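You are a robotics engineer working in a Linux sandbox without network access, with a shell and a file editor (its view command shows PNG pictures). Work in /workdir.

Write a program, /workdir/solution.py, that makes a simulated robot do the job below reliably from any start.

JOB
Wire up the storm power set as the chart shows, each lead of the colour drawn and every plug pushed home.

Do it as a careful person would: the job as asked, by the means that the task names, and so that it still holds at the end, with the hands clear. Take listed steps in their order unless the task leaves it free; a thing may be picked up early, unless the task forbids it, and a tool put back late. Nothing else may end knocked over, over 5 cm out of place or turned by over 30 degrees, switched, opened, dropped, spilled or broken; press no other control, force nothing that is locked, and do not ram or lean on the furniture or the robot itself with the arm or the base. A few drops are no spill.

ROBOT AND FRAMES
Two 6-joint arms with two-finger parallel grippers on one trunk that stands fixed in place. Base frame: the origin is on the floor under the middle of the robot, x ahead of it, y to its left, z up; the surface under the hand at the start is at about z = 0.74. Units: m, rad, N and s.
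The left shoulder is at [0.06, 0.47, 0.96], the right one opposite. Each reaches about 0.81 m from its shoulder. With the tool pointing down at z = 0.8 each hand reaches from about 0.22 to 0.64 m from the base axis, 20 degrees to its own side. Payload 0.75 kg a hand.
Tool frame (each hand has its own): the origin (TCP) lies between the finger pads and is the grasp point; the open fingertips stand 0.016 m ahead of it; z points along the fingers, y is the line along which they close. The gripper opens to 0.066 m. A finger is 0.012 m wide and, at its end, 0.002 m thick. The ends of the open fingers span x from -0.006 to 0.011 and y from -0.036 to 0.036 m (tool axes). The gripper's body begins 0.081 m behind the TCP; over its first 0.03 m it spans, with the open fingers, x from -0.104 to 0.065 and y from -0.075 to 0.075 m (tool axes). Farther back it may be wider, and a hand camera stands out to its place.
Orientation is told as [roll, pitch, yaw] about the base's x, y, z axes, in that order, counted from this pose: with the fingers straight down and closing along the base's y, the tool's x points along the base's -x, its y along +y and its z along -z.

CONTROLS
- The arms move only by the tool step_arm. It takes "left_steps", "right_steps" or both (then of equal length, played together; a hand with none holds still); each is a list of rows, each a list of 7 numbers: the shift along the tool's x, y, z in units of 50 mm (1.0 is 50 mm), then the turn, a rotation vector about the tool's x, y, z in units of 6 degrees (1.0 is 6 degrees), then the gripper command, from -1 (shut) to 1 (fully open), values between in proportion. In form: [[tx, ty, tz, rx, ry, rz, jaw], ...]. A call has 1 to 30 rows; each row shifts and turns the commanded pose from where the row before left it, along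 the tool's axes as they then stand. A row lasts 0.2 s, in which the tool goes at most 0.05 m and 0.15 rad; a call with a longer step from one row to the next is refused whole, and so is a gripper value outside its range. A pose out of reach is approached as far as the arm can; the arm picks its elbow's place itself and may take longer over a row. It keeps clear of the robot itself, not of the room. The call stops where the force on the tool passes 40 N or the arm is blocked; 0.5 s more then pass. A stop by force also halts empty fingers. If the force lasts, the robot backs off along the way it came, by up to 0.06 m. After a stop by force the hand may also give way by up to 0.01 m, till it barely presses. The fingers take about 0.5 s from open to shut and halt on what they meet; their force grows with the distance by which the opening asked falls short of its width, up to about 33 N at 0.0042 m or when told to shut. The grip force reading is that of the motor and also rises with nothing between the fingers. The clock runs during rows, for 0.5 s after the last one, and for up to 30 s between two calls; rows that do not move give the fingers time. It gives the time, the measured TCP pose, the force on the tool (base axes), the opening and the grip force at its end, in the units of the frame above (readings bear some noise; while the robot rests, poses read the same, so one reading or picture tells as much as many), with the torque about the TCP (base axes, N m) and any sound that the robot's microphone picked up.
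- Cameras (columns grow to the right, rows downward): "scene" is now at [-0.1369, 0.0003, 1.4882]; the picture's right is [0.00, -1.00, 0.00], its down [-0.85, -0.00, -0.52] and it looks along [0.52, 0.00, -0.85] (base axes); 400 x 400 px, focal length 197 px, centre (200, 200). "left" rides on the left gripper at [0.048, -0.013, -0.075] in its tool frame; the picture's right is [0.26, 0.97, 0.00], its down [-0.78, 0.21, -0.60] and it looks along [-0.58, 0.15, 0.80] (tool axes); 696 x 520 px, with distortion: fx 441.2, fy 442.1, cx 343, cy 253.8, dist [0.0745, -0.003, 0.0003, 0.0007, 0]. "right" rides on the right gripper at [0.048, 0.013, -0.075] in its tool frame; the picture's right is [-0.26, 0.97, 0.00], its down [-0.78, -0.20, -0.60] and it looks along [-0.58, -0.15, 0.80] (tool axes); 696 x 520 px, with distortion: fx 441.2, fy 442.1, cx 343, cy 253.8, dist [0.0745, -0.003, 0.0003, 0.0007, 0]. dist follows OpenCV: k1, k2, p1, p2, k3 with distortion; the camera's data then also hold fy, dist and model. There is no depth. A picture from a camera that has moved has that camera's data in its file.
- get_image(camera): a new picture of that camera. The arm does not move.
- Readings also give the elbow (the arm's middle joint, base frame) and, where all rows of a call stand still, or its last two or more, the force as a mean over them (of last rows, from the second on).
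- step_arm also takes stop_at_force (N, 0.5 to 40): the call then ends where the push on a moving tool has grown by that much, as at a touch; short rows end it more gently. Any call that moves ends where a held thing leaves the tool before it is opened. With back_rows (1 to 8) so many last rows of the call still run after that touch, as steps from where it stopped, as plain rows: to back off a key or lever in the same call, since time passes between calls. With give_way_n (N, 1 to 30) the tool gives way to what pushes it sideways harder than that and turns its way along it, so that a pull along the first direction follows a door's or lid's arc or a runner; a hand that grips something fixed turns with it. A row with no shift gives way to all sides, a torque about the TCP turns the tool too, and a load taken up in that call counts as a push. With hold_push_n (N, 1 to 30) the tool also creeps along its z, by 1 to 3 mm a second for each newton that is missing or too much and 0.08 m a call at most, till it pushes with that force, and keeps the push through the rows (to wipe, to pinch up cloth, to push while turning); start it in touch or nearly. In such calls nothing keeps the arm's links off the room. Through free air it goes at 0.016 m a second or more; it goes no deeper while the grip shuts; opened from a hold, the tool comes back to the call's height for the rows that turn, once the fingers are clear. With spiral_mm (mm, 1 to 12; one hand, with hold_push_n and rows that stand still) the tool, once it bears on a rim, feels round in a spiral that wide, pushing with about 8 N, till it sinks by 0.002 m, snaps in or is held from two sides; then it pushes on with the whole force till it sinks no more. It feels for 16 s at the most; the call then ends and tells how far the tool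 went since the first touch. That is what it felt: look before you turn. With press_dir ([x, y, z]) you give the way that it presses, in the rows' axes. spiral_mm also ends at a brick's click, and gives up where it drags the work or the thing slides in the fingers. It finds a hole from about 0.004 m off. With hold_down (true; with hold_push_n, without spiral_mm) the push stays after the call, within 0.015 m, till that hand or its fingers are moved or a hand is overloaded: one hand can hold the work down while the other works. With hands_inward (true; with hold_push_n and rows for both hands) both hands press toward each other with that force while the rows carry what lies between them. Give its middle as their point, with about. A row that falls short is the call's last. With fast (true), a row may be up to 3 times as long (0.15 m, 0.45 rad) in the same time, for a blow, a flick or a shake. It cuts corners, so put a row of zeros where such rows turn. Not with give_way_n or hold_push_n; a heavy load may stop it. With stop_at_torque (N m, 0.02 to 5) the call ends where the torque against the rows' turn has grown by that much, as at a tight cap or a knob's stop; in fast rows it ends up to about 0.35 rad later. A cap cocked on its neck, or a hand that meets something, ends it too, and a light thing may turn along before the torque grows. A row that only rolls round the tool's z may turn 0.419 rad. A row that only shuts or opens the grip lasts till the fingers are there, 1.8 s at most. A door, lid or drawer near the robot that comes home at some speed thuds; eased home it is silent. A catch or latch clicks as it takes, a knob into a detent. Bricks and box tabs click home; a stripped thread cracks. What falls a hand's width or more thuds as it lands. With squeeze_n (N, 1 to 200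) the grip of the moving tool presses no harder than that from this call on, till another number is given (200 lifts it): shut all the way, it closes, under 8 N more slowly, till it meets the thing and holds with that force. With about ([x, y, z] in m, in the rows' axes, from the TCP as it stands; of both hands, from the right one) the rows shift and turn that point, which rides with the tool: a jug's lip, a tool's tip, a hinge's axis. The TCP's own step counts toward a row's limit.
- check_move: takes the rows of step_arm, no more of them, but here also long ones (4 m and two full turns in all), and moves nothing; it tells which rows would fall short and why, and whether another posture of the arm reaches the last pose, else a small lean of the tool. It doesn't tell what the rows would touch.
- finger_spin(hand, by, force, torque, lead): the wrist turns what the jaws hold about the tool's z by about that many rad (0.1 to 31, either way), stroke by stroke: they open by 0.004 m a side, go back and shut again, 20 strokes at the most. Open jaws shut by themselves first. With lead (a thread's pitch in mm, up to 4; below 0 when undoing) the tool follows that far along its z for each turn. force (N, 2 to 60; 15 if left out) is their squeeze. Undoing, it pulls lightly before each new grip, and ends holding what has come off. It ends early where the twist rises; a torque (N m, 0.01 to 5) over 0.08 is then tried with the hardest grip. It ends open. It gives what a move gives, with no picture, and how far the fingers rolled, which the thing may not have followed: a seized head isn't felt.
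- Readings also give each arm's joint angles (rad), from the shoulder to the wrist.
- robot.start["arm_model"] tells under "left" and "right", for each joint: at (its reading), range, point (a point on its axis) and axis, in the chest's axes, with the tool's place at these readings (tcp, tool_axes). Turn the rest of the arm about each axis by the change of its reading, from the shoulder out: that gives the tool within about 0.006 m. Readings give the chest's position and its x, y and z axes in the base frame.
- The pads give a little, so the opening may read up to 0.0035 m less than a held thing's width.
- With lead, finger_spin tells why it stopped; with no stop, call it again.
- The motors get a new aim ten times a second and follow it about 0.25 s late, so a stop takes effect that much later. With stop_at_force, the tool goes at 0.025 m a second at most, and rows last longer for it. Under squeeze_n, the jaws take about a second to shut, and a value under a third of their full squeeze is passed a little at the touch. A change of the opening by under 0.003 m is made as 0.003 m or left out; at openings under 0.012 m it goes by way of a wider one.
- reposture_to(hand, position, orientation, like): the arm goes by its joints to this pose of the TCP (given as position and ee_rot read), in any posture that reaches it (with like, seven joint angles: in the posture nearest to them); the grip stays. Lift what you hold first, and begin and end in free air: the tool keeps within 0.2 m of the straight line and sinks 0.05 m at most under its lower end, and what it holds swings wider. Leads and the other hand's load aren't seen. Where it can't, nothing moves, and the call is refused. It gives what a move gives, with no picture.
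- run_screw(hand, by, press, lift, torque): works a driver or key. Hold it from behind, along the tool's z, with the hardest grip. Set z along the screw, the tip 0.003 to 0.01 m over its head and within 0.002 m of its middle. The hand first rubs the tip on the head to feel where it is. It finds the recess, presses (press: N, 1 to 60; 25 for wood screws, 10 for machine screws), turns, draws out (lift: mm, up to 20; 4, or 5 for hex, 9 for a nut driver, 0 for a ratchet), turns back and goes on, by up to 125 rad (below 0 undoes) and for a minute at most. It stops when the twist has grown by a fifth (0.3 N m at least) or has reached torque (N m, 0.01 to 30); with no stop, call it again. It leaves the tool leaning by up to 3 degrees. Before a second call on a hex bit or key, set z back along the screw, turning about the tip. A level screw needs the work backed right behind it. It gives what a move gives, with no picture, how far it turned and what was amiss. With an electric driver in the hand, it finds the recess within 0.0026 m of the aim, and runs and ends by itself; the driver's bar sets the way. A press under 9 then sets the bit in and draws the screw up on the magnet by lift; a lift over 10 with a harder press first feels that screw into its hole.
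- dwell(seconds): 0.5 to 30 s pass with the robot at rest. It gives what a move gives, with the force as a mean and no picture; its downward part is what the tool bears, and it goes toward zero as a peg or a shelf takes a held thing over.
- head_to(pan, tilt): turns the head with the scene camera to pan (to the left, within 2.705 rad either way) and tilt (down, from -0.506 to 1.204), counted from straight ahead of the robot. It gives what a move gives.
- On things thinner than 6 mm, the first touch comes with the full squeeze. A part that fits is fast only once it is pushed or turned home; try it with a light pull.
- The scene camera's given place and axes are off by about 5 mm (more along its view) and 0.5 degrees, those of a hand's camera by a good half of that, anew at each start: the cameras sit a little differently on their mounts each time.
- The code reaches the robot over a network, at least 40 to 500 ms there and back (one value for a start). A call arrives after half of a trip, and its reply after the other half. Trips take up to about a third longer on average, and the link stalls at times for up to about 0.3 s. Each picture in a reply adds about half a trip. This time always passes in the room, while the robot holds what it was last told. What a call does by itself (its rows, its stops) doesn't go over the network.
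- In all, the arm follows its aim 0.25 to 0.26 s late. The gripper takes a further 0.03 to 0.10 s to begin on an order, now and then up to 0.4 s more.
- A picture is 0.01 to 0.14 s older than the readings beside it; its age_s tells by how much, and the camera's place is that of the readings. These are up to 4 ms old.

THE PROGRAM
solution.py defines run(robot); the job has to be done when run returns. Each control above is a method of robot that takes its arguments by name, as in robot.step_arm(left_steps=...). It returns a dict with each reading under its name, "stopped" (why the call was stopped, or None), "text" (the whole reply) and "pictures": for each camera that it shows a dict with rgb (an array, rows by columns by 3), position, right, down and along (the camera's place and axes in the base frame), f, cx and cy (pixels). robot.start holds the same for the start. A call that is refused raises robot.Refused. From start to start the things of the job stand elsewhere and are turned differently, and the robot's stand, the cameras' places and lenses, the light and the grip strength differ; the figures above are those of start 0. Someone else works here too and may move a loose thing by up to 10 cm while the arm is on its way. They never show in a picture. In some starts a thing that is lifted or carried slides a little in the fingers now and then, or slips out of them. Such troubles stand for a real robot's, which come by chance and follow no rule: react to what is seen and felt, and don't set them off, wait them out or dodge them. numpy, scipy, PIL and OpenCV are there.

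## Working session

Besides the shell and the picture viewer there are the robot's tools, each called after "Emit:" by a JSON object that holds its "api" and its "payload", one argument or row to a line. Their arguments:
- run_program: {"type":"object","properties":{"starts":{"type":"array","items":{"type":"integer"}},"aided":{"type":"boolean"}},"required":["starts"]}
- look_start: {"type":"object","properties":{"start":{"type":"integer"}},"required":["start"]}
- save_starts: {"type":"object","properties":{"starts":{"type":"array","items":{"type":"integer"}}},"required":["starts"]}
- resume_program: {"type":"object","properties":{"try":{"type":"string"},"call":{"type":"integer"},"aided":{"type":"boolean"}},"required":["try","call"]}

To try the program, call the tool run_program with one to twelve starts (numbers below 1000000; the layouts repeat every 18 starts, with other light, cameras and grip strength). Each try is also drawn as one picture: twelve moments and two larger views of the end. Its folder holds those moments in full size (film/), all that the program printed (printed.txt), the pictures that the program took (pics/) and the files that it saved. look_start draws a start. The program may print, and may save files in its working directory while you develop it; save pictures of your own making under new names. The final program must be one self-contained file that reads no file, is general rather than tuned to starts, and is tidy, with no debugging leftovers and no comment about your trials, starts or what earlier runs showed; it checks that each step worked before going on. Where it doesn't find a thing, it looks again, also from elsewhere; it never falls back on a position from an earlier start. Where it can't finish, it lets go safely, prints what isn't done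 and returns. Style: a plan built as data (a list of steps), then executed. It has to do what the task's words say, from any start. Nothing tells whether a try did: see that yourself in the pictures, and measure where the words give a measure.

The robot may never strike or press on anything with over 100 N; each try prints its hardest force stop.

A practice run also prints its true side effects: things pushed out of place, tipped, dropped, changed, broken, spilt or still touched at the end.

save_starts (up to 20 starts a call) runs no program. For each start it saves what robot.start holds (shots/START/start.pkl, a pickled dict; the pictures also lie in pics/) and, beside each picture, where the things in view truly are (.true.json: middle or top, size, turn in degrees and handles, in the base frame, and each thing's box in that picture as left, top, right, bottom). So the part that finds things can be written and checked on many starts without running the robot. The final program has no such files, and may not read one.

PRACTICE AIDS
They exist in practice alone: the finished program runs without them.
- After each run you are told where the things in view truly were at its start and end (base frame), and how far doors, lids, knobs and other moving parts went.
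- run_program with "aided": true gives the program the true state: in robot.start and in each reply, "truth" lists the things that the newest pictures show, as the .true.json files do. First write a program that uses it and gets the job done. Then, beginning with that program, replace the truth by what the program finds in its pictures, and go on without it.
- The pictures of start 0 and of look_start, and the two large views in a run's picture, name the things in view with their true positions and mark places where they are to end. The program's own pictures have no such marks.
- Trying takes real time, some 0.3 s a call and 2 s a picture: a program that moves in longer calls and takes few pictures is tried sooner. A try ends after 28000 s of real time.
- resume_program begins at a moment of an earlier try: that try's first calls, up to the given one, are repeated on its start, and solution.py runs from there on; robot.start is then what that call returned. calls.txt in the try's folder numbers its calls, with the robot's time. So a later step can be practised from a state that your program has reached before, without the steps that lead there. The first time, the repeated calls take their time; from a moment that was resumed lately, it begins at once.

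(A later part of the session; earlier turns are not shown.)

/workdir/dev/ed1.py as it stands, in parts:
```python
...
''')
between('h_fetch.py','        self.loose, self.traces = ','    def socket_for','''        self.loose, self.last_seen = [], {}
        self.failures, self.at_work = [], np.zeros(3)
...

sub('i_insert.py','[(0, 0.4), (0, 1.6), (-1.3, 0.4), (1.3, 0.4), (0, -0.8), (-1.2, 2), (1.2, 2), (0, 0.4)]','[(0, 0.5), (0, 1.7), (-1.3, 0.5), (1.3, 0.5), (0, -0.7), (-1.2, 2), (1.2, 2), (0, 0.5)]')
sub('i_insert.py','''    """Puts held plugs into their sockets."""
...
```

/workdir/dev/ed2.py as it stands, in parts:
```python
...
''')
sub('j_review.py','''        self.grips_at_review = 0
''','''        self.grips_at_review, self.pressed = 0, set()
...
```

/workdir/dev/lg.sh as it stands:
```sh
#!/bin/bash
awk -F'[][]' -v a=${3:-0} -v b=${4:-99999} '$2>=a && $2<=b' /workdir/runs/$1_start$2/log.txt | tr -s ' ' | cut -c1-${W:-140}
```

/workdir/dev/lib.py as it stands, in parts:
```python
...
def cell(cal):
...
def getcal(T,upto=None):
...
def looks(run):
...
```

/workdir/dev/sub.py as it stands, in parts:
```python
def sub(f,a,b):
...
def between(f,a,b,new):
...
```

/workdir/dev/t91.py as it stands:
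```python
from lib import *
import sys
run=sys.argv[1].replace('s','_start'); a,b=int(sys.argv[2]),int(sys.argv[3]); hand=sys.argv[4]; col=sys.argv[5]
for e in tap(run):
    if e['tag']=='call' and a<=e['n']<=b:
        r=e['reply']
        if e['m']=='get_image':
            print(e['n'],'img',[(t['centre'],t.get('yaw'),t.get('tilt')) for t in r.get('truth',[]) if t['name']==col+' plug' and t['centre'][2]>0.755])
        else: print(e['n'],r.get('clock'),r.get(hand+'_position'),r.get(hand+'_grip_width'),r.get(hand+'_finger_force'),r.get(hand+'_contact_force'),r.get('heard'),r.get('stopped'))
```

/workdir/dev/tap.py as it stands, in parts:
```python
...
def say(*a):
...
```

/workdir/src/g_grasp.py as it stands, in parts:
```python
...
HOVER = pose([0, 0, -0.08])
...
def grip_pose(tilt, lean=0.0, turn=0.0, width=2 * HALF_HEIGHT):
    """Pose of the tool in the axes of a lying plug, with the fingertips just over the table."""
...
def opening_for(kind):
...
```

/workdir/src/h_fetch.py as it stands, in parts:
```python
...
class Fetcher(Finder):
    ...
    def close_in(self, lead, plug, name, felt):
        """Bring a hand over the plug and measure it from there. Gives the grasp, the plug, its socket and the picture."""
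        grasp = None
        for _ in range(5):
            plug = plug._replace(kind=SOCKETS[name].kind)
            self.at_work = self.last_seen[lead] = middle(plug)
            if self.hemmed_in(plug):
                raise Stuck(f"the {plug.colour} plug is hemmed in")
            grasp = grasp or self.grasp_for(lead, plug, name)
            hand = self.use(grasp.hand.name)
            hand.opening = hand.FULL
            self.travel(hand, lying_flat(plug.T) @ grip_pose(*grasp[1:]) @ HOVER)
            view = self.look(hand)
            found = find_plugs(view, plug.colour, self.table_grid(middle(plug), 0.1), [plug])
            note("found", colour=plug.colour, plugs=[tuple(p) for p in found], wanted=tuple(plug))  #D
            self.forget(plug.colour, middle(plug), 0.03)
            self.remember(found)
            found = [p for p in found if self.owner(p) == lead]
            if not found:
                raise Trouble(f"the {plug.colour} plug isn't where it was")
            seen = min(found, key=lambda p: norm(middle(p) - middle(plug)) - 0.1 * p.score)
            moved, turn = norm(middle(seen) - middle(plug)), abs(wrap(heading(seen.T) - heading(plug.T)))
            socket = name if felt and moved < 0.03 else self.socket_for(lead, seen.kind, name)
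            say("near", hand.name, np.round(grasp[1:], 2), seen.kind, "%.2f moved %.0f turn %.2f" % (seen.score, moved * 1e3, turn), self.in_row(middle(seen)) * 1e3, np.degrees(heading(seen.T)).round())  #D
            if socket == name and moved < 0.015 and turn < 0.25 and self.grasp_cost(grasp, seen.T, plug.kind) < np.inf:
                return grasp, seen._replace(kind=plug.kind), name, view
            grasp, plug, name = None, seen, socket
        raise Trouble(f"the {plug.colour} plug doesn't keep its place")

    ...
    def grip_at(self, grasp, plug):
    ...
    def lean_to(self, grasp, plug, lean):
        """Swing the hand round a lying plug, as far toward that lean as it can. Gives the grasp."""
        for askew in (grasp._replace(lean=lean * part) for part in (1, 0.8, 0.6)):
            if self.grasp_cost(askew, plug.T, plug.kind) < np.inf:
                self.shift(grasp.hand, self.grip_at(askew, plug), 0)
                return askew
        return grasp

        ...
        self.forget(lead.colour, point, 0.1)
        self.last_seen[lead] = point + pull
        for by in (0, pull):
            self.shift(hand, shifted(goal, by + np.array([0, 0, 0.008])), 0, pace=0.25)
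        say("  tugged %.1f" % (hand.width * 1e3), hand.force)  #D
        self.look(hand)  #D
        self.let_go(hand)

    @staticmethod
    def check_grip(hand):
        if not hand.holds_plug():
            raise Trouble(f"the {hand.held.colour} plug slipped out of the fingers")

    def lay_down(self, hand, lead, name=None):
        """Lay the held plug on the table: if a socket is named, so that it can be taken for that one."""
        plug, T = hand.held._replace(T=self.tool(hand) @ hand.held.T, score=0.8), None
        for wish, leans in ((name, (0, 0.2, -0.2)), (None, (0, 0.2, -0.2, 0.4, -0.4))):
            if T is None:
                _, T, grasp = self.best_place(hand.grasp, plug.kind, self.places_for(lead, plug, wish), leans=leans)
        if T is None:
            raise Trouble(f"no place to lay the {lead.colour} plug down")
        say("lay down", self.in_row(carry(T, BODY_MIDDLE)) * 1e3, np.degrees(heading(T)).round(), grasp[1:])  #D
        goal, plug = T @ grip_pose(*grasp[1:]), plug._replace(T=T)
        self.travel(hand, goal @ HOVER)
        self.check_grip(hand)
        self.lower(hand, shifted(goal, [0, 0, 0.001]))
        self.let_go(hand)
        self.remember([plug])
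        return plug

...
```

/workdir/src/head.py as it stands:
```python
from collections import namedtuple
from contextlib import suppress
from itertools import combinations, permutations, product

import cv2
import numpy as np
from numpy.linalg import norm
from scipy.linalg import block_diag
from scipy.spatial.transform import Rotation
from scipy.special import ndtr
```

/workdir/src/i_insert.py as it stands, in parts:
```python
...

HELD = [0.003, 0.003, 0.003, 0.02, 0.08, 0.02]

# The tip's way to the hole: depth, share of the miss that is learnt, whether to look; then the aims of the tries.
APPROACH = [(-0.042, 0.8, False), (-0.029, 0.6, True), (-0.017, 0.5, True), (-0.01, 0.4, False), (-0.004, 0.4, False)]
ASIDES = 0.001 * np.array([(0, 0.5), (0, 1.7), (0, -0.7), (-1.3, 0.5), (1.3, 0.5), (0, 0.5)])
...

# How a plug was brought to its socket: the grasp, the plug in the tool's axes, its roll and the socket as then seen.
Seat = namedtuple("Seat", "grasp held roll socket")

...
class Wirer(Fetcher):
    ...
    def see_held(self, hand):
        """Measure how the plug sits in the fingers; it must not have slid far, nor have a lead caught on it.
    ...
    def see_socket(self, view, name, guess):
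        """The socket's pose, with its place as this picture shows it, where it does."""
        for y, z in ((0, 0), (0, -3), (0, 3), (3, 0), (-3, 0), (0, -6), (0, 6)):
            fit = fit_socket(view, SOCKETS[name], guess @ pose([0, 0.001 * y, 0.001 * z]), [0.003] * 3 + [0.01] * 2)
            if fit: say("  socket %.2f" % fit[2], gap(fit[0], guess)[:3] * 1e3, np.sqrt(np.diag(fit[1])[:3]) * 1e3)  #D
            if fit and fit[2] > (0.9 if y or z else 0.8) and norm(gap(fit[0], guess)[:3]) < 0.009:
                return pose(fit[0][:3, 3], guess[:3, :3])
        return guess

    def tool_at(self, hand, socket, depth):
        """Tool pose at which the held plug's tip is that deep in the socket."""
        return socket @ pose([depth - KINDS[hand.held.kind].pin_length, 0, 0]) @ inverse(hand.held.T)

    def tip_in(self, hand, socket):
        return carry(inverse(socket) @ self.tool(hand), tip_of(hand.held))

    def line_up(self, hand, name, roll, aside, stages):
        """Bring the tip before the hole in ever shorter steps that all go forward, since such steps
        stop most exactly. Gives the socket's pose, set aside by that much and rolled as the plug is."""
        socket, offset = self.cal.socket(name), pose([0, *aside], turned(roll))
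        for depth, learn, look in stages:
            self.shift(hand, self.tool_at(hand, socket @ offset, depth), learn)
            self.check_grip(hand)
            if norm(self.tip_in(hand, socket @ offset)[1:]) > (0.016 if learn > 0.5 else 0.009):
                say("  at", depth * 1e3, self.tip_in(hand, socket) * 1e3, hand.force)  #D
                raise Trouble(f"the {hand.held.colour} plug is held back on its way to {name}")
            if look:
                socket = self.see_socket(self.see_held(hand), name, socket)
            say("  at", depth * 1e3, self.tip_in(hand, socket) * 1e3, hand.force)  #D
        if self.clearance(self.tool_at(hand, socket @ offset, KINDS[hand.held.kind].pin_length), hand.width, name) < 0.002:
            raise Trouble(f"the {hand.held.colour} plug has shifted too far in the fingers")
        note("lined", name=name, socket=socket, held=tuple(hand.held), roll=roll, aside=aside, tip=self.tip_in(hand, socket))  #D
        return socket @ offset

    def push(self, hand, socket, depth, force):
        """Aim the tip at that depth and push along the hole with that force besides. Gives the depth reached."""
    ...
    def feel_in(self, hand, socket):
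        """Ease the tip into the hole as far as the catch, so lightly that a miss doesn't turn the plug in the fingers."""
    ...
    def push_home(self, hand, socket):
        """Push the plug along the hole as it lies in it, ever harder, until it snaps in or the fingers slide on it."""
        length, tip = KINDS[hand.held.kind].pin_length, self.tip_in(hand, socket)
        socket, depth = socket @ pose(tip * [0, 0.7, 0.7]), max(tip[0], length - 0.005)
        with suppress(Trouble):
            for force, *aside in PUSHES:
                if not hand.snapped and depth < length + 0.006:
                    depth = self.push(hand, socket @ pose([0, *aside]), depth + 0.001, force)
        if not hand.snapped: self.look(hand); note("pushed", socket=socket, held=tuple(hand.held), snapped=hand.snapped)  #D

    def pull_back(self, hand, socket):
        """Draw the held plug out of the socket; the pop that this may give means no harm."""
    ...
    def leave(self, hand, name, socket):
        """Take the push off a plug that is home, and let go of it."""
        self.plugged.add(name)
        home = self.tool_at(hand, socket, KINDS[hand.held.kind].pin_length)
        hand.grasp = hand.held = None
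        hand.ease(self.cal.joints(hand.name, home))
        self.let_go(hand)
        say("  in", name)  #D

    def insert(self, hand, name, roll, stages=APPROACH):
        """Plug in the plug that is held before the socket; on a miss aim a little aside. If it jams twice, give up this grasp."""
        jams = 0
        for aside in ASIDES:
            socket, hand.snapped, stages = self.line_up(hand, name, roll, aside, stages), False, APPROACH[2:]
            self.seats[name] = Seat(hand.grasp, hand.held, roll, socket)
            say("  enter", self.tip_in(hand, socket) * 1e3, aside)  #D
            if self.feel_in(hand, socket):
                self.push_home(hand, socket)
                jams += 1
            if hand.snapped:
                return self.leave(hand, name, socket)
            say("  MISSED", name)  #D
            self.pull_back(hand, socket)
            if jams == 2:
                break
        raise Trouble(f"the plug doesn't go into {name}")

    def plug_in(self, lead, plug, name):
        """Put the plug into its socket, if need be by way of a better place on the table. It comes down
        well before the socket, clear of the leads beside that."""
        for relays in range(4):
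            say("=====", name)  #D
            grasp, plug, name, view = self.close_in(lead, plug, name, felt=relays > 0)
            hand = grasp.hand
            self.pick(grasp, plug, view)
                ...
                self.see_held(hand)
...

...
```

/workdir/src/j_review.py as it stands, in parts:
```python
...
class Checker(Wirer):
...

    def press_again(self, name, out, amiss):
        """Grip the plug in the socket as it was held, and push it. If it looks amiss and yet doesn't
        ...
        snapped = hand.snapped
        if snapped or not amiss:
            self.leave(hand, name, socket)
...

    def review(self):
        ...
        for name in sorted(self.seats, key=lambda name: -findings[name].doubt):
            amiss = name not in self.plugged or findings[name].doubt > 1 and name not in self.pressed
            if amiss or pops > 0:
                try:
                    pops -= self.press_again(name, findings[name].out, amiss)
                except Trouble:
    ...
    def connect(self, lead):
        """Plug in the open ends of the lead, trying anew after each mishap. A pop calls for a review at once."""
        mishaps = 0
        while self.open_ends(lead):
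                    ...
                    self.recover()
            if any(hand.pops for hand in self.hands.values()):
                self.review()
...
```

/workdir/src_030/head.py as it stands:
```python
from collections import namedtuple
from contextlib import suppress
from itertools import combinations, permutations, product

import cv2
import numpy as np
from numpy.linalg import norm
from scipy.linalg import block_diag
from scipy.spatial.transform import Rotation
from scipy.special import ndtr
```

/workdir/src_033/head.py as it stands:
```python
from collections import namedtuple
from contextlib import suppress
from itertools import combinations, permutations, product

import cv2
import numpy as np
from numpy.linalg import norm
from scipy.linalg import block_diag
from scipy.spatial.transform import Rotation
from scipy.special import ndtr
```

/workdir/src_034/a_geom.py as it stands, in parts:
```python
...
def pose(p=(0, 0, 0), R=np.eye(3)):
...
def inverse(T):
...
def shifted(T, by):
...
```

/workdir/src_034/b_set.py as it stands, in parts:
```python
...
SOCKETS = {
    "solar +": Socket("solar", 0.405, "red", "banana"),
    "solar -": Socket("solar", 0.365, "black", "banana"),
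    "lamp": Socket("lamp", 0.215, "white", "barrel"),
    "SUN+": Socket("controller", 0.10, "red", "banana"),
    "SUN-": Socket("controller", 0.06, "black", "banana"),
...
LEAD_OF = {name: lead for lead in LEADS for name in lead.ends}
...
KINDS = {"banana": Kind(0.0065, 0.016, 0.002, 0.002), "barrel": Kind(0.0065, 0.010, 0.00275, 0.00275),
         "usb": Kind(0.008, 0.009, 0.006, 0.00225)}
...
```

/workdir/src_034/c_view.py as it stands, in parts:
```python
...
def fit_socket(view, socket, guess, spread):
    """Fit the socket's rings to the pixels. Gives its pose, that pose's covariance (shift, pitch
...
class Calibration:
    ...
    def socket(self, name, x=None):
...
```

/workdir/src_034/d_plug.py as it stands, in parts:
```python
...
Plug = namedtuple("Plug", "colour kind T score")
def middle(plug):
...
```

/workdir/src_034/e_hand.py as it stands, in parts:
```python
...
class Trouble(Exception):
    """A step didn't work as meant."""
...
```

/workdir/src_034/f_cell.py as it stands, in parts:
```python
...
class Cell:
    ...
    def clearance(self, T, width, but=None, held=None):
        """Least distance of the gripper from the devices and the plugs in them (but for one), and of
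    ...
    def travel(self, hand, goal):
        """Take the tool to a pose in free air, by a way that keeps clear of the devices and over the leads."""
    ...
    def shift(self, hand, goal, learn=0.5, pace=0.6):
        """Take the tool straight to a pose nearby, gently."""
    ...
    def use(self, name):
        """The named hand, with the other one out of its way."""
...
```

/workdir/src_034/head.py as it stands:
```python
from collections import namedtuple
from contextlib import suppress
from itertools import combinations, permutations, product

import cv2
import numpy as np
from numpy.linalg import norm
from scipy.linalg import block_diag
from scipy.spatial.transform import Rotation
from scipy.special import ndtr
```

```bash
cd /workdir; W=170 dev/lg.sh 037 242 225 345 | grep -v "push\|socket\|landings\|examine\|crowded\|room\|enter"; W=170 dev/lg.sh 037 242 420 545 | grep -v "push\| at \|socket\|landings\|crowded\|room\|enter"; W=170 dev/lg.sh 037 240 488 525 | grep -v " at \|socket\|landings\|crowded\|room\|enter";  W=200 dev/lg.sh 037 250 560 600
```

```text
[228] lower [ 0.29 -0.38 1.45] [-4.5 -8.1 3.7]
[228] down [ 0.29 -0.38 1.45 0.88 3.16 1.85] [-4.5 -8.1 3.7]
[229] gentle 14.1 9.5 0
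[230] lifted 12.5
[231] width 12.2 ['barrel'] 24.9
[231] draw back
[234] held 0.63 [ 4.6 -3.13 0.12] [-1.93 -2.44 -4.86] w 13.4
[234] for fan cost 0.00 roll 0.00
[236] at -42.0 [-41.17 -0.44 0.22] [-3.6 -2.7 2.5]
[238] held 0.76 [7.76 3.14 8.16] [ -3.48 -23.61 -1.45] w 11.8
[238] at -29.0 [-18.15 2.22 6.81] [-3.1 -2.9 2.4]
[240] held 0.75 [0.33 0.09 1.16] [-2.67 -5.53 0.11] w 11.8
[240] at -17.0 [-19.32 1.34 -0.33] [-4.5 -3. 0.4]
[241] TROUBLE the right arm stopped: stopped in row 3 (right hand): the force on the tool passed its limit at 50 N (the readings are from after the stop); the commanded p
[242] lay down [ -80. -200. -33.5] -2.0 (0.64, 0, 0.0)
[247] lower [3.2 1.63 5.68] [-8.2 -4.3 12.4]
[251] choose [('0.80 0.6', 'barrel', array([ -80., -200.]), 'fan'), ('0.86 0.0', 'barrel', array([-209., 187.]), 'FAN')]
[251] ===== fan
[253] near right [0.64 0. 0. ] barrel 0.77 moved 17 turn 0.19 [ -63.06 -196.64 -33.95] -12.0
[255] near right [0.64 0. 0. ] barrel 0.86 moved 2 turn 0.02 [ -64.65 -196.66 -32.51] -13.0
[260] lower [-0.16 0.9 1.7 ] [-9.5 -2.1 9.2]
[260] down [-0.16 0.9 1.7 4.9 -0.78 -2.74] [-9.5 -2.1 9.2]
[261] gentle 12.5 8.8 0
[262] width 12.2 ['barrel'] 22.8
[264] held 0.67 [-1.35 0.59 -1.12] [1.1 0.03 0.15] w 12.2
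[264] for fan cost 0.00 roll 0.00
[266] at -42.0 [-40.97 -0.05 2.69] [-3.4 -2.1 3.2]
[268] held 0.68 [-0.32 0.03 0.49] [ 0.5 0.88 -0.21] w 12.2
[268] at -29.0 [-26.55 0.04 -0.69] [-2.8 -1.3 2.1]
[270] held 0.74 [ 0.11 0.31 -0.09] [ 0.68 -0.77 0.08] w 12.2
[270] at -17.0 [-17.07 -0.32 0.75] [-2.5 -2. 2.3]
[271] at -10.0 [-10.13 0.44 0.74] [-3.6 -2. 1.6]
[272] at -4.0 [-4.59 0.11 1.02] [-4.1 -1.4 2.2]
[282] in fan
[282] choose [('0.86 0.0', 'barrel', array([-209., 187.]), 'FAN')]
[282] ===== FAN
[284] TROUBLE the green plug isn't where it was
[287] search ('FAN', 'fan') 0 0 ['0.79']
[287] choose [('0.79 0.0', 'barrel', array([-207., 67.]), 'FAN')]
[287] ===== FAN
[290] near right [0.35 0. 0. ] barrel 0.90 moved 4 turn 0.01 [-208.21 63.35 -32.8 ] 96.0
[295] lower [-0.29 -0.19 0.91] [-2. -3.9 2.8]
[295] down [-0.29 -0.19 0.91 -2.8 0.05 4.73] [-2. -3.9 2.8]
[296] gentle 12.5 8.7 0
[297] width 12.2 ['barrel'] 22.6
[299] held 0.76 [ 0.21 0.09 -1.24] [-1.04 0.77 -0.39] w 12.2
[299] for FAN cost 0.00 roll 0.00
[301] at -42.0 [-42.47 -0.33 1.14] [-4.9 -4.9 1.7]
[303] held 0.79 [ 0.66 0.86 -0.2 ] [ 0.59 -0.69 0.34] w 12.2
[303] at -29.0 [-26.23 -0.02 -0.78] [-4.5 -6.5 1.5]
[305] held 0.76 [0.21 0.04 0.33] [0.45 0.33 0.27] w 12.2
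[305] at -17.0 [-17.1 -0.75 0.27] [-4.8 -6.4 1. ]
[306] at -10.0 [-9.77 0.05 0.54] [-4.3 -6.2 2.2]
[307] at -4.0 [-4.27 0.89 1.01] [-5.6 -5.5 0.2]
[317] in FAN
[317] ##### connect (Lead(colour='red', ends=('SUN+', 'solar +'), side=1),) 668.1
[317] choose [('0.96 0.0', 'banana', array([-167., 263.]), 'solar +'), ('0.95 0.0', 'banana', array([-210., 284.]), 'SUN+')]
[317] ===== solar +
[320] near left [0.35 0. 0. ] banana 0.90 moved 45 turn 0.39 [-146.79 222.21 -34.01] -93.0
[322] near left [0.35 0. 0. ] banana 0.91 moved 1 turn 0.00 [-146.5 221.91 -33.51] -93.0
[328] lower [ 1.1 -4.62 5.87] [-4.9 2.6 9. ]
[329] down [ 0.56 -3.02 2.18 -3.08 -11.59 -7.96] [ 3.7 -4.4 -1. ]
[330] gentle 17.0 9.6 0
[331] lifted 17.0
[332] square up 16.3
[335] TROUBLE the left arm stopped: stopped in row 6 (left hand): the force on the tool passed its limit at 42 N (the readings are from after the stop); the commanded pos
[339] choose [('0.91 0.0', 'banana', array([-147., 222.]), 'solar +'), ('0.95 0.0', 'banana', array([-210., 284.]), 'SUN+')]
[339] ===== solar +
[341] near left [0.35 0. 0. ] banana 0.80 moved 75 turn 0.34 [-155.37 233.17 -33.49] -97.0
[343] near left [0.35 0. 0. ] banana 0.93 moved 1 turn 0.01 [-154.87 232.39 -33.09] -96.0
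[420] gentle 18.9 9.3 0
[421] lifted 17.3
[422] square up 16.6
[425] gentle 16.6 8.6 0.5
[426] lifted 16.6
[427] square up 15.7
[429] gentle 8.6 0.7 0.5
[430] width 6.1 [] 0.7
[431] TROUBLE the fingers didn't close on the black plug alone
[433] choose [('0.92 0.4', 'banana', array([-215., -236.]), 'battery -')]
[433] ===== battery -
[435] near right [0.27 0.1 0. ] banana 0.64 moved 112 turn 0.43 [-173.59 -132.26 -32.92] 108.0
[437] near right [0.27 0. 0. ] banana 0.56 moved 4 turn 0.00 [-173.76 -128.5 -34.76] 108.0
[443] lower [ 4.21 0.63 12.1 ] [ -6. -13.2 26.4]
[445] down [ 0.45 -0.59 2.12 2.94 -1.34 4.64] [ 2.9 -1.5 6.3]
[446] gentle 12.5 9.0 0
[447] width 12.2 ['banana'] 22.5
[447] draw back
[450] held 0.71 [-2.72 0.57 -0.08] [-1.49 2.32 0.12] w 12.2
[450] for battery - cost 0.25 roll 0.00
[454] held 0.81 [ 1.59 -0.34 -0.75] [-1.43 -0.56 -0.45] w 12.2
[456] held 0.82 [ 0.12 -0.26 -0.45] [-1.48 0.32 -0.4 ] w 12.2
[471] in battery -
[471] choose [('0.72 0.0', 'banana', array([-192., -101.]), 'BAT-')]
[471] ===== BAT-
[473] near right [0.35 0. 0. ] banana 0.85 moved 9 turn 0.11 [-194.94 -109.56 -33.21] 103.0
[479] lower [0.32 0.02 0.16] [-2.7 -4.7 4.5]
[479] down [ 0.32 0.02 0.16 0.05 -3.37 0.35] [-2.7 -4.7 4.5]
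[480] gentle 12.5 9.1 0
[481] width 12.2 ['banana'] 22.7
[483] held 0.80 [-1.09 0.3 -0.72] [-1.59 0.39 -0.21] w 12.2
[483] for BAT- cost 0.00 roll 0.00
[487] held 0.78 [ 1.79 0.04 -0.5 ] [-1.32 -0.5 0.14] w 12.2
[489] held 0.81 [-0.21 0.33 -0.32] [-1.51 1.06 0.05] w 12.2
[503] in BAT-
[503] ##### review () 1076.7
[505] examine battery + 0.73 x -1.7 yaw 0
[505] examine battery - 0.63 x 0.1 yaw -1
[507] examine fan 0.77 x -1.0 yaw 2
[509] examine BAT+ 0.72 x -1.2 yaw 0
[509] examine FAN 0.75 x -6.8 yaw 1
[509] examine BAT- 0.64 x -0.2 yaw 1
[512] examine SUN- 0.65 x -0.6 yaw -0
[512] examine LAMP 0.66 x 0.1 yaw -0
[512] examine SUN+ 0.71 x -1.1 yaw 0
[514] examine lamp 0.76 x -0.5 yaw 2
[516] examine solar - 0.70 x -1.3 yaw -0
[516] examine solar + 0.74 x -1.9 yaw -0
[517] ===== again FAN 0.005802020274774279 True
[522] lower [-0.65 -1.02 -0.62] [-4.3 -5.3 2.2]
[524] width 12.2
[537] HEARD pop
[539] held 0.80 [-6.09 -0.29 -1.47] [ 0.29 -0.23 0.59] w 12.2
[541] held 0.80 [ 0.13 0.16 -0.02] [ 0.51 -0.98 0.8 ] w 12.2
[488] in FAN
[488] ##### review () 847.3
[490] examine battery + 0.70 x -1.2 yaw 1
[490] examine battery - 0.64 x 0.0 yaw -1
[492] examine fan 0.74 x 0.6 yaw 0
[494] examine BAT+ 0.71 x -1.3 yaw 1
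[494] examine BAT- 0.63 x -0.4 yaw 1
[494] examine FAN 0.63 x -0.7 yaw 2
[497] examine SUN- 0.58 x -3.0 yaw -0
[497] examine SUN+ 0.74 x -1.3 yaw -1
[497] examine LAMP 0.78 x 0.6 yaw 2
[499] examine lamp 0.74 x 0.8 yaw 0
[501] examine solar - 0.67 x -1.2 yaw -0
[501] examine solar + 0.71 x -0.0 yaw 0
[502] ===== again SUN- 0.002029807378240046 True
[507] lower [ 0.6 -0.51 -1.48] [-5.4 -4.9 1.5]
[509] width 12.0
[510] push 10 [17.02 0.26 -0.63] [ 0.11 -0.31 0.37] [-13.34 -4.75 0.87] False
[511] push 15 [17.74 0.64 -0.85] [ 0.21 -0.24 0.28] [-21.05 -6.78 0.9 ] False
[512] push 19 [17.81 0.71 -1.02] [ 0.21 -0.14 0.28] [-19.97 -1.84 1.8 ] False
[513] push 23 [17.91 0.81 -1.12] [ 0.21 -0.14 0.28] [-22.8 -0.04 2.44] False
[514] push 26 [17.93 0.85 -1.12] [ 0.32 -0.13 0.13] [-29.58 -4.75 2.15] False
[515] push 29 [18.02 0.95 -1.12] [ 0.32 -0.13 0.13] [-34.03 -5.96 1.88] False
[516] push 26 [18.02 0.79 0.37] [ 0.28 -0.13 -0.11] [-29.91 -3.12 5. ] False
[517] push 26 [18.02 0.74 -2.73] [ 0.34 -0.12 -0.21] [-26.37 -0.93 5.54] False
[518] push 26 [18.03 -1.26 -1.13] [ 0.33 -0.12 -0.21] [-32.64 -7.48 2.84] False
[519] push 26 [18.03 2.74 -1.23] [ 0.33 -0.12 -0.21] [-25.62 -0.06 5.42] False
[520] push 32 [18.12 1.11 -1.13] [ 0.21 -0.13 0.11] [-35.38 -6.06 2.78] False
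[522] HEARD pop
[524] held 0.68 [ 1.1 -0.33 -0.36] [-0.6 -0.61 -0.07] w 12.0
[560] at -10.0 [-10.23 -0.85 -0.19] [-6.2 -3.5 0.9]
[561] at -4.0 [-3.95 -0.85 0.95] [-6.2 -4.8 -0.1]
[561] enter [-3.95 -0.85 0.45] [0. 0.]
[562] push 2 [ 2.02 -1.17 2.55] [ 0.07 -0.21 -0.19] [-5.68 -4.12 0.6 ] False
[563] push 2 [ 3.61 -0.31 1.83] [-0.04 0.19 -0.22] [-9.74 -4.85 1.96] False
[564] push 2 [ 4.63 -0.26 -0.93] [-0.22 0.52 0.01] [-10.16 -3.84 0.78] False
[565] push 2 [ 5.6 -0.1 -1.88] [-0.32 0.58 0.16] [-8.23 -2.95 -1. ] False
[566] push 5 [ 7.24 -0.36 -1.01] [-0.22 0.51 0.3 ] [-9.21 -2.42 -1.79] False
[567] push 5 [ 8.45 -0.45 -0.77] [-0.21 0.46 0.19] [-12.54 -3.68 -0.71] False
[568] push 10 [ 9.45 0.28 -0.13] [-0.31 0.46 0.39] [-16.49 -3.37 -0.47] False
[569] push 15 [ 9.75 0.29 -0.03] [-0.32 0.46 0.39] [-16.52 -1.68 -0.16] False
[570] push 19 [10.72 0.06 0.61] [-0.21 0.3 0.31] [-19.93 -0.72 -0.87] False
[571] push 23 [11.02 -0.01 0.72] [-0.1 0.29 0.05] [-25.93 -1.36 0.33] False
[572] push 26 [11.17 0.11 0.91] [-0.31 0.41 0.17] [-30.77 -2.94 0.41] False
[573] push 29 [11.66 0.59 0.92] [-0.31 0.4 0.28] [-30.24 -1.2 1.96] False
[574] push 26 [11.86 0.52 2.42] [-0.21 0.4 0.14] [-28.85 -0.99 3.65] False
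[575] push 26 [12.06 0.61 -0.57] [-0.2 0.4 0.14] [-30.83 -3.05 2.73] False
[576] push 26 [12.27 -1.61 0.93] [-0.1 0.39 0.06] [-33.11 -4.78 2.74] False
[577] push 26 [12.37 2.38 0.84] [-0.1 0.39 0.06] [-28.11 0.1 4.18] False
[578] push 32 [12.87 0.62 1.13] [-0.21 0.4 0.14] [-36.71 -4.17 1.26] False
[579] MISSED BAT-
[580] TROUBLE the right arm stopped: stopped in row 6 (right hand): the force on the tool passed its limit at 40 N (the readings are from after the stop); the commanded pose is now the measured one
[581] lay down [ -80. -160. -33.5] 1.0 (0.35, 0, 0.0)
[586] lower [1.74 1.25 3.85] [-8.4 -4.1 9.9]
[590] choose [('0.80 0.0', 'banana', array([ -80., -160.]), 'BAT-')]
[590] ===== BAT-
[592] near right [0.35 0. 0. ] banana 0.86 moved 20 turn 0.10 [ -60.42 -157.5 -34.64] 6.0
[594] near right [0.35 0. 0. ] banana 0.86 moved 1 turn 0.00 [ -61.1 -157.46 -34.44] 6.0
[594] crowded False 0 0.0 0.0
[599] lower [-0.77 2.35 0.21] [-4.5 -2.7 2.5]
[599] down [-0.77 2.35 0.21 -3.04 1.83 0.16] [-4.5 -2.7 2.5]
[600] gentle 12.3 9.9 0
```

```bash
cd /workdir/dev; python3 t91.py 033s152 62 80 left black; python3 t91.py 033s156 286 302 left white;  python3 t91.py 030s134 186 197 right red; python3 t91.py 037s242 236 242 right green; grep -h "HEARD" ../runs/03[0347]_*/log.txt | sed 's/^\[[0-9]*\] //' | sort | uniq -c
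```

```text
62 152.2 [0.4576, 0.3182, 0.795] 0.012 24.6 [-10.5, 2.9, -0.5] None None
63 153.4 [0.4578, 0.3182, 0.7949] 0.012 24.3 [-10.0, 3.1, -0.7] None None
64 154.7 [0.461, 0.3185, 0.7953] 0.012 24.2 [-9.2, 2.3, -2.0] None None
65 155.9 [0.4623, 0.3185, 0.7955] 0.012 24.5 [-12.2, 0.7, 0.3] None None
66 157.2 [0.4652, 0.3187, 0.7957] 0.012 24.4 [-13.5, 0.2, -1.0] None None
67 158.4 [0.4665, 0.3183, 0.7958] 0.012 24.5 [-25.1, 1.8, 2.5] None None
68 159.7 [0.4667, 0.3181, 0.7957] 0.012 24.5 [-28.9, 2.8, 3.0] None None
69 160.9 [0.4668, 0.318, 0.7956] 0.012 23.9 [-29.1, 0.9, 2.6] None None
70 162.1 [0.4671, 0.3181, 0.7956] 0.012 24.7 [-30.2, -0.4, 0.5] None None
71 163.4 [0.4684, 0.3182, 0.7951] 0.012 24.3 [-26.4, 0.8, 0.6] None None
72 164.6 [0.4687, 0.3182, 0.7951] 0.012 24.1 [-29.7, 2.6, -1.0] None None
73 165.9 [0.4688, 0.3182, 0.7951] 0.012 24.5 [-29.1, 0.9, 2.1] None None
74 167.1 [0.4695, 0.3178, 0.795] 0.012 23.9 [-31.1, 3.7, 2.3] None None
75 168.3 [0.47, 0.3177, 0.795] 0.012 24.6 [-33.2, 0.2, 0.5] None None
76 img [([0.479, 0.315, 0.781], -89.0, 87)]
77 170.4 [0.4227, 0.3175, 0.7977] 0.012 24.1 [5.2, -2.9, -2.2] None None
78 171.7 [0.4342, 0.3178, 0.8003] 0.012 24.5 [-5.3, 2.2, 2.0] None None
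79 img [([0.443, 0.313, 0.785], -90.0, 85)]
80 173.7 [0.4473, 0.3195, 0.7974] 0.012 24.2 [-4.7, 1.8, 1.8] None None
286 583.5 [0.5086, 0.123, 0.7811] 0.0119 29.6 [-13.3, 7.2, 4.6] None None
287 584.9 [0.509, 0.1231, 0.781] 0.0119 29.5 [-15.5, 3.2, 3.8] None None
288 586.4 [0.5093, 0.1233, 0.7811] 0.0119 29.4 [-18.5, 2.8, 1.4] None None
289 587.8 [0.5108, 0.1237, 0.7808] 0.0119 29.3 [-19.0, 2.9, 1.9] None None
290 589.2 [0.5114, 0.1238, 0.7809] 0.0119 29.5 [-25.0, 2.2, 1.6] None None
291 590.6 [0.5126, 0.124, 0.7788] 0.0119 29.5 [-26.6, 3.3, 2.4] None None
292 592.0 [0.5132, 0.1241, 0.7785] 0.0119 29.0 [-29.3, 3.8, -0.2] None None
293 593.4 [0.5135, 0.1238, 0.7777] 0.0119 29.8 [-27.8, 2.9, 2.8] None None
294 594.8 [0.5137, 0.1238, 0.7775] 0.0119 29.0 [-28.9, 4.1, 0.7] None None
295 596.2 [0.5138, 0.1238, 0.7774] 0.0119 29.6 [-24.9, -2.3, -0.4] None None
296 597.7 [0.5139, 0.1236, 0.7772] 0.0119 29.1 [-30.5, 7.0, 1.4] None None
297 599.3 [0.5142, 0.1237, 0.7771] 0.0119 29.4 [-29.5, -0.1, -0.4] None None
298 img [([0.529, 0.115, 0.778], -90.0, 96)]
299 601.6 [0.476, 0.1226, 0.7838] 0.0119 29.4 [3.8, -3.4, -3.8] None None
300 602.8 [0.4635, 0.1235, 0.7853] 0.0119 29.6 [4.3, -3.8, -3.3] None None
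301 605.1 [0.384, 0.105, 0.8214] 0.0119 29.8 [3.4, -4.2, -2.7] None None
302 606.7 [0.4055, 0.1037, 0.7853] 0.0119 30.1 [-2.4, 3.3, 2.0] None None
186 338.6 [0.4714, -0.414, 0.7926] 0.0119 26.2 [-12.1, -0.6, 5.1] None None
187 339.8 [0.4741, -0.4142, 0.7923] 0.0119 25.7 [-7.5, 0.0, 3.1] None None
188 341.4 [0.4768, -0.4144, 0.7925] 0.0119 26.2 [-14.7, 0.1, 3.2] None None
189 342.6 [0.4774, -0.4142, 0.7927] 0.0119 26.5 [-19.1, -0.3, 1.8] None None
190 343.8 [0.4792, -0.4144, 0.7925] 0.0119 26.1 [-18.7, -0.3, -0.9] None None
191 345.0 [0.4795, -0.4145, 0.7924] 0.0119 26.4 [-33.6, -1.6, 1.1] None None
192 346.2 [0.4795, -0.4145, 0.7923] 0.0119 26.5 [-37.2, -2.1, 0.7] None None
193 347.4 [0.479, -0.4145, 0.7925] 0.0119 26.8 [-9.1, -1.2, 6.1] None stopped in row 3 (right hand): the force on the tool passed its limit at 40 N (the readings are from after the stop); the commanded pose is now the measured one
194 img [([0.481, -0.415, 0.78], -90.0, 90)]
195 349.4 [0.4377, -0.4142, 0.7881] 0.0119 26.3 [5.2, 0.7, -2.9] None None
196 350.6 [0.4486, -0.4148, 0.7912] 0.0119 26.0 [-4.6, -1.0, 2.0] None None
197 img [([0.451, -0.416, 0.778], -90.0, 90)]
236 506.0 [0.4136, -0.2585, 0.7911] 0.0118 24.8 [-3.6, -2.7, 2.5] None None
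237 507.5 [0.4261, -0.259, 0.7907] 0.0118 25.4 [-3.1, -2.9, 2.4] None None
238 img [([0.452, -0.262, 0.778], -89.0, 114)]
239 514.1 [0.4339, -0.2616, 0.8019] 0.0118 24.7 [-4.5, -3.0, 0.4] None None
240 img [([0.448, -0.263, 0.781], -90.0, 90)]
241 516.7 [0.4279, -0.2568, 0.8063] 0.0118 24.7 [-6.8, -1.2, 4.4] None stopped in row 3 (right hand): the force on the tool passed its limit at 50 N (the readings are from after the stop); the commanded pose is now the measured one
242 518.2 [0.415, -0.261, 0.8029] 0.0118 25.2 [5.0, 2.8, -3.0] None None
     13 HEARD pop
      3 HEARD thud
```

```bash
cd /workdir/dev; python3 - <<'E'
from lib import *
run='037_start242'; T,L=looks(run); cal=getcal(T,240); c=cell(cal)
for n in (234,238,240):
    h=Plug(*[e for e in T if e['tag']=='held' and e['n']==n][0]['held'])
    for d in (-0.029,-0.017,-0.01,0.01):
        tool=cal.socket('fan')@pose([d-0.01,0,0])@inverse(h.T)
        print(n,d,'tilt %.2f'%np.arctan2(tool[0,2],-tool[2,2]),'clear %.1f'%(c.clearance(tool,0.012,'fan')*1e3))
E
grep -n "^\[2[23][0-9]\] .*near" ../runs/037_start242/log.txt; rm -f ../v/a.png; K=0.7 C=3 python3 v1.py 037s242:234,238,240
```

```text
234 -0.029 tilt 0.60 clear 49.5
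234 -0.017 tilt 0.60 clear 37.5
234 -0.01 tilt 0.60 clear 30.5
234 0.01 tilt 0.60 clear 10.5
238 -0.029 tilt 0.18 clear -7.2
238 -0.017 tilt 0.18 clear -12.0
238 -0.01 tilt 0.18 clear -19.0
238 0.01 tilt 0.18 clear -18.8
240 -0.029 tilt 0.09 clear -17.3
240 -0.017 tilt 0.09 clear -20.8
240 -0.01 tilt 0.09 clear -20.6
240 0.01 tilt 0.09 clear -18.7
188:[222] near right [0.64 0.   0.  ] barrel 0.77 moved 7 turn 0.01 [-166.68  188.6   -33.2 ] 95.0
```

View /workdir/v/a.png

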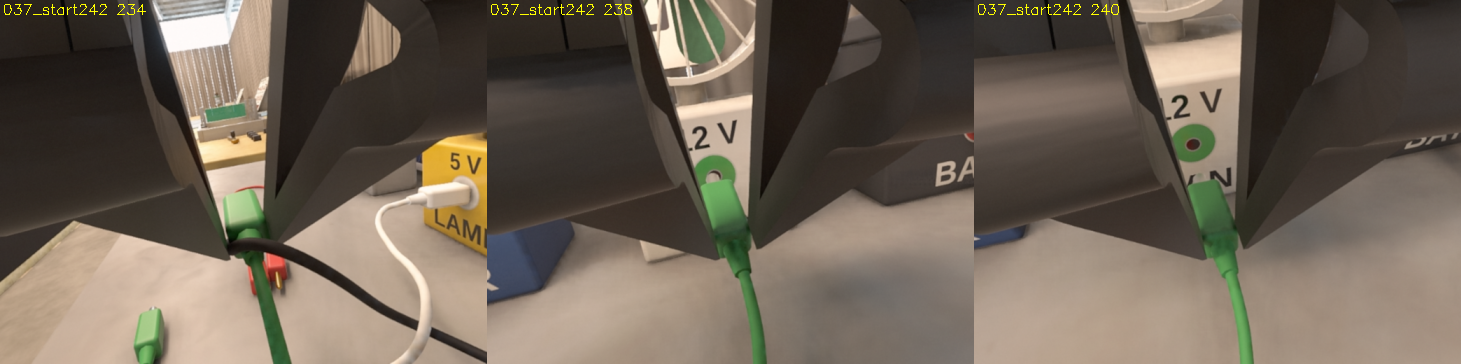

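```bash
cd /workdir/dev; cat > t94.py <<'E'
import re,glob,numpy as np,collections
D=[]
for f in sorted(glob.glob('/workdir/runs/03[0347]_*/log.txt')):
    ps=[]; again=False
    for l in open(f):
        m=re.match(r'\[(\d+)\]\s+push (\d+) \[(.*?)\] \[(.*?)\] \[(.*?)\] (\w+)',l)
        if m: ps.append((int(m[2]),float(m[3].split()[0]),m[6]=='True'))
        if re.match(r'\[(\d+)\]\s+enter',l): ps=[]; again=False
        if 'again' in l: ps=[]; again=True
        m=re.match(r'\[(\d+)\]\s+in (.*)',l)
        if m and len(ps)>1 and not again:
            n=m[2]; L=9 if n=='LAMP' else 10 if n in('lamp','fan','FAN') else 16
            D.append((ps[-2][1]-L,ps[-1][1]-L,ps[-1][0],f.split('/')[-2],m[1],n))
D.sort(reverse=True); print(len(D)); [print(np.round(d[:3],1),d[3:]) for d in D[:14]]
print(np.percentile([d[0] for d in D],[1,10,50,90,99]),np.percentile([d[1] for d in D],[1,10,50,90,99]))
E
python3 t94.py
```

```text
573
[ 3.2  4.8 26. ] ('033_start144', '296', 'lamp')
[ 2.7  6.7 23. ] ('037_start246', '220', 'lamp')
[ 2.5  5.2 29. ] ('033_start152', '292', 'fan')
[ 1.8  3.4 26. ] ('030_start122', '275', 'lamp')
[ 1.6  1.9 29. ] ('034_start162', '332', 'lamp')
[ 1.5  4.  26. ] ('034_start153', '422', 'fan')
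[ 1.5  3.6 23. ] ('030_start121', '353', 'fan')
[ 1.4  3.9 29. ] ('030_start126', '437', 'fan')
[ 1.4  3.3 23. ] ('034_start158', '215', 'lamp')
[ 1.2  3.6 26. ] ('037_start248', '387', 'lamp')
[ 1.1  3.2 26. ] ('034_start153', '393', 'BAT-')
[ 1.   2.8 23. ] ('034_start174', '217', 'lamp')
[ 0.9  2.8 26. ] ('033_start150', '72', 'solar -')
[ 0.8  2.1 23. ] ('030_start122', '363', 'fan')
[-6.6368 -4.76   -3.37   -0.668   1.494 ] [-2.7932 -1.478   0.23    2.22    3.6516]
```

```bash
cd /workdir; cp -r src src_037; python3 - <<'E'
import sys; sys.path.insert(0,'dev')
from sub import *
f='i_insert.py'
sub(f,'''        """The socket's pose, with its place as this picture shows it, where it does."""
        for y, z in ((0, 0), (0, -3), (0, 3), (3, 0), (-3, 0), (0, -6), (0, 6)):
            fit = fit_socket(view, SOCKETS[name], guess @ pose([0, 0.001 * y, 0.001 * z]), [0.003] * 3 + [0.01] * 2)''',
'''        """The socket's pose, with its place on the face as this picture shows it, where it does."""
        for y, z in ((0, 0), (0, -3), (0, 3), (3, 0), (-3, 0), (0, -6), (0, 6)):
            fit = fit_socket(view, SOCKETS[name], guess @ pose([0, 0.001 * y, 0.001 * z]), ON_FACE)''')
sub(f,'''HELD = [0.003, 0.003, 0.003, 0.02, 0.08, 0.02]
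''','''# How far a fit may shift and turn a plug in the fingers, and a socket before them.
HELD = [0.003, 0.003, 0.003, 0.02, 0.08, 0.02]
ON_FACE = [0.0003, 0.003, 0.003, 0.01, 0.01]
''')
sub(f,'''                socket = self.see_socket(self.see_held(hand), name, socket)
            say("  at", depth * 1e3, self.tip_in(hand, socket) * 1e3, hand.force)  #D
        if self.clearance(self.tool_at(hand, socket @ offset, KINDS[hand.held.kind].pin_length), hand.width, name) < 0.002:
            raise Trouble(f"the {hand.held.colour} plug has shifted too far in the fingers")
''','''                socket = self.see_socket(self.see_held(hand), name, socket)
                if self.clearance(self.tool_home(hand, socket @ offset), hand.width, name) < 0.002:
                    raise Trouble(f"the {hand.held.colour} plug has shifted too far in the fingers")
            say("  at", depth * 1e3, self.tip_in(hand, socket) * 1e3, hand.force)  #D
''')
between(f,'''    def tool_at(''','''    def tip_in(''','''    @staticmethod
    def tool_home(hand, socket):
        """Tool pose at which the held plug is home in the socket."""
        return socket @ inverse(hand.held.T)

    def tool_at(self, hand, socket, depth):
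        """Tool pose at which the held plug's tip is that deep in the socket."""
        return self.tool_home(hand, socket @ pose([depth - KINDS[hand.held.kind].pin_length, 0, 0]))

''')
sub(f,'''        home = self.tool_at(hand, socket, KINDS[hand.held.kind].pin_length)
''','''        home = self.tool_home(hand, socket)
''')
sub(f,'''        """Push the plug along the hole as it lies in it, ever harder, until it snaps in or the fingers slide on it."""''',
'''        """Push the plug along the hole as it lies in it, ever harder, until it snaps in or the fingers
        slide on it. Gives how far the hand has gone past the plug's home."""''')
sub(f,'''depth < length + 0.006:''','''depth < length + 0.004:''')
sub(f,'''snapped=hand.snapped)  #D
''','''snapped=hand.snapped)  #D
        return depth - length
''')
between(f,'''    def insert(''','''    def plug_in(''','''    def insert(self, hand, name, roll, stages=APPROACH):
        """Plug in the plug that is held before the socket; on a miss aim a little aside. If it jams
        twice, or the fingers have slid on it, give up this grasp."""
        jams = []
        for aside in ASIDES:
            socket, hand.snapped, stages = self.line_up(hand, name, roll, aside, stages), False, APPROACH[2:]
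            self.seats[name] = Seat(hand.grasp, roll, socket)
            say("  enter", self.tip_in(hand, socket) * 1e3, aside)  #D
            if self.feel_in(hand, socket):
                jams.append(self.push_home(hand, socket))
            if hand.snapped:
                return self.leave(hand, name, socket)
            say("  MISSED", name)  #D
            self.pull_back(hand, socket)
            self.check_grip(hand)
            if len(jams) == 2 or sum(jams) > 0.001:
                break
        raise Trouble(f"the plug doesn't go into {name}")

''')
sub(f,'''# How a plug was brought to its socket: the grasp, the plug in the tool's axes, its roll and the socket as then seen.
Seat = namedtuple("Seat", "grasp held roll socket")''','''# How a plug was brought to its socket: the grasp, the plug's roll and the socket as then seen.
Seat = namedtuple("Seat", "grasp roll socket")''')
f='j_review.py'
between(f,'''    def press_again(''','''        self.travel(hand, goal @ HOVER)''','''    def press_again(self, name, out, anew):
        """Grip the plug in the socket and push it. If that gives no snap and it is to be made sure of,
        plug it in anew. Gives whether it snapped at the push."""
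        grasp, roll, socket = self.seats[name]
        held = Plug(SOCKETS[name].colour, SOCKETS[name].kind, inverse(grip_pose(grasp.tilt)), 1)
        hand, goal = self.use(grasp.hand.name), socket @ pose([-out, 0, 0]) @ inverse(held.T)
        say("===== again", name, out, anew)  #D
        self.lead, hand.opening = LEAD_OF[name], opening_for(held.kind)
''')
sub(f,'''        if snapped or not amiss:''','''        if snapped or not anew:''')
sub(f,'''            amiss = name not in self.plugged or findings[name].doubt > 1 and name not in self.pressed
            if amiss or pops > 0:
                try:
                    pops -= self.press_again(name, findings[name].out, amiss)''','''            amiss, unsure = findings[name].doubt > 1 and name not in self.pressed, name not in self.plugged
            if amiss or unsure or pops > 0:
                try:
                    pops -= self.press_again(name, findings[name].out, unsure or amiss and pops > 0)''')
sub(f,'''        """Plug in the open ends of the lead, trying anew after each mishap. A pop calls for a review at once."""''',
'''        """Plug in the open ends of the lead, trying anew after each mishap. A pop calls for a review
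        at once, and so does a socket in which a plug may have been left half way."""''')
sub(f,'''            if any(hand.pops for hand in self.hands.values()):''','''            if any(hand.pops for hand in self.hands.values()) or self.seats.keys() - self.plugged:''')
f='h_fetch.py'
sub(f,'''norm(middle(p) - middle(plug)) - 0.1 * p.score)''','''norm(middle(p) - middle(plug)) - 0.1 * p.score + 0.025 * (p.kind != plug.kind))''')
sub(f,'''                self.shift(grasp.hand, self.grip_at(askew, plug), 0)
                return askew''','''                self.shift(grasp.hand, shifted(self.grip_at(askew, plug), [0, 0, 0.005 * abs(askew.lean)]), 0)
                return askew''')
E
sed -n '/def review/,/def connect/p' src/j_review.py; sed -n '/def best_pull/,/def check_grip/p' src/h_fetch.py
```

```text
    def review(self):
        """If anything was handled since the last review, look at all the sockets. Plugs that look amiss
        are pressed again; so are the others, until each pop that was heard is accounted for."""
        hands = self.hands.values()
        if self.grips_at_review == sum(hand.grips for hand in hands):
            return
        findings = self.inspect()
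        self.grips_at_review, pops = sum(hand.grips for hand in hands), sum(hand.pops for hand in hands)
        for hand in hands:
            hand.pops = 0
        for name in [name for name, finding in findings.items() if finding is None]:
            say("  EMPTY", name)  #D
            pops -= name in self.plugged
            self.plugged.discard(name)
            self.last_seen[LEAD_OF[name]] = self.seats.pop(name).socket[:3, 3]
        for name in sorted(self.seats, key=lambda name: -findings[name].doubt):
            amiss, unsure = findings[name].doubt > 1 and name not in self.pressed, name not in self.plugged
            if amiss or unsure or pops > 0:
                try:
                    pops -= self.press_again(name, findings[name].out, unsure or amiss and pops > 0)
                except Trouble:
                    say("TROUBLE", __import__("sys").exc_info()[1])  #D
                    self.recover()

    def connect(self, lead):
    def best_pull(self, lead, point, pieces):
        """The grasp, the piece of lead and the pull that best draw a plug from the point into the open,
        without straining the lead's other end."""
        options, best = [], (np.inf, None)
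        for T, yaw in product(pieces, np.arange(12) * np.pi / 6):
            place, way = carry(T, BODY_MIDDLE), turned(yaw=yaw)[:, 0]
            end, apart = place + 0.09 * way, norm(place - point)
            own_side = min(self.in_row([place, end])[:, 1] * lead.side) >= 0
            if own_side and self.span(lead, end) < self.span(lead, place) + 0.02:
                cost = 20 * abs(apart - 0.07) + 12 * abs(self.in_row(end + (point - place) / 2)[0] + 0.15)
                options.append((cost + 1 - way @ (place - point) / apart, T, end - place))
        for cost, T, pull in sorted(options, key=lambda option: option[0])[:400]:
            for grasp in (Grasp(hand, 0.1, 0, 0) for hand in self.hands.values() if cost < best[0]):
                more = sum(self.grasp_cost(grasp, shifted(T, by), "banana") for by in (0, pull))
                best = cheapest(best, (cost + more, (grasp, T, pull)))
        if best[1] is None:
            raise Trouble(f"no free piece of the {lead.colour} lead in sight")
        return best[1]

    def tug(self, lead, point):
        """Draw a plug that is stuck near the point into the open by its lead, held lightly so that it slides if it snags."""
        ys = np.clip(self.in_row(point)[1] + np.array([0, 0.1, -0.1]), -0.5, 0.5)
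        views = filter(None, [self.overview(self.nearer_hand(y), y, []) for y in ys])
        pieces = [T for view in views for T in stretches(view, lead.colour, self.table_grid(point, 0.17))]
        grasp, T, pull = self.best_pull(lead, point, pieces)
        say("tug", grasp.hand.name, self.in_row(point) * 1e3, self.in_row(carry(T, BODY_MIDDLE)) * 1e3, np.degrees(heading(T)).round(), pull * 1e3)  #D
        hand = self.use(grasp.hand.name)
        self.travel(hand, T @ grip_pose(*grasp[1:]) @ HOVER)
        pieces = stretches(self.look(hand), lead.colour, self.table_grid(carry(T, BODY_MIDDLE), 0.05))
        pieces = [piece for piece in pieces if self.grasp_cost(grasp, piece, "banana") < np.inf]
        T = min(pieces, key=lambda piece: norm(gap(piece, T) * [1, 1, 1, 0, 0, 0.03]), default=T)
        goal = T @ grip_pose(*grasp[1:])
        hand.grip(0.018)
        self.lower(hand, shifted(goal, [0, 0, -0.001]))
        hand.grip(0.002, squeeze_n=10)
        say("  cord", len(pieces), self.in_row(carry(T, BODY_MIDDLE)) * 1e3, np.degrees(heading(T)).round(), "%.1f" % (hand.width * 1e3), hand.reply[hand.name + "_finger_force"])  #D
        self.forget(lead.colour, point, 0.1)
        self.last_seen[lead] = point + pull
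        for by in (0, pull):
            self.shift(hand, shifted(goal, by + np.array([0, 0, 0.008])), 0, pace=0.25)
        say("  tugged %.1f" % (hand.width * 1e3), hand.force)  #D
        self.look(hand)  #D
        self.let_go(hand)

    @staticmethod
    def check_grip(hand):
```

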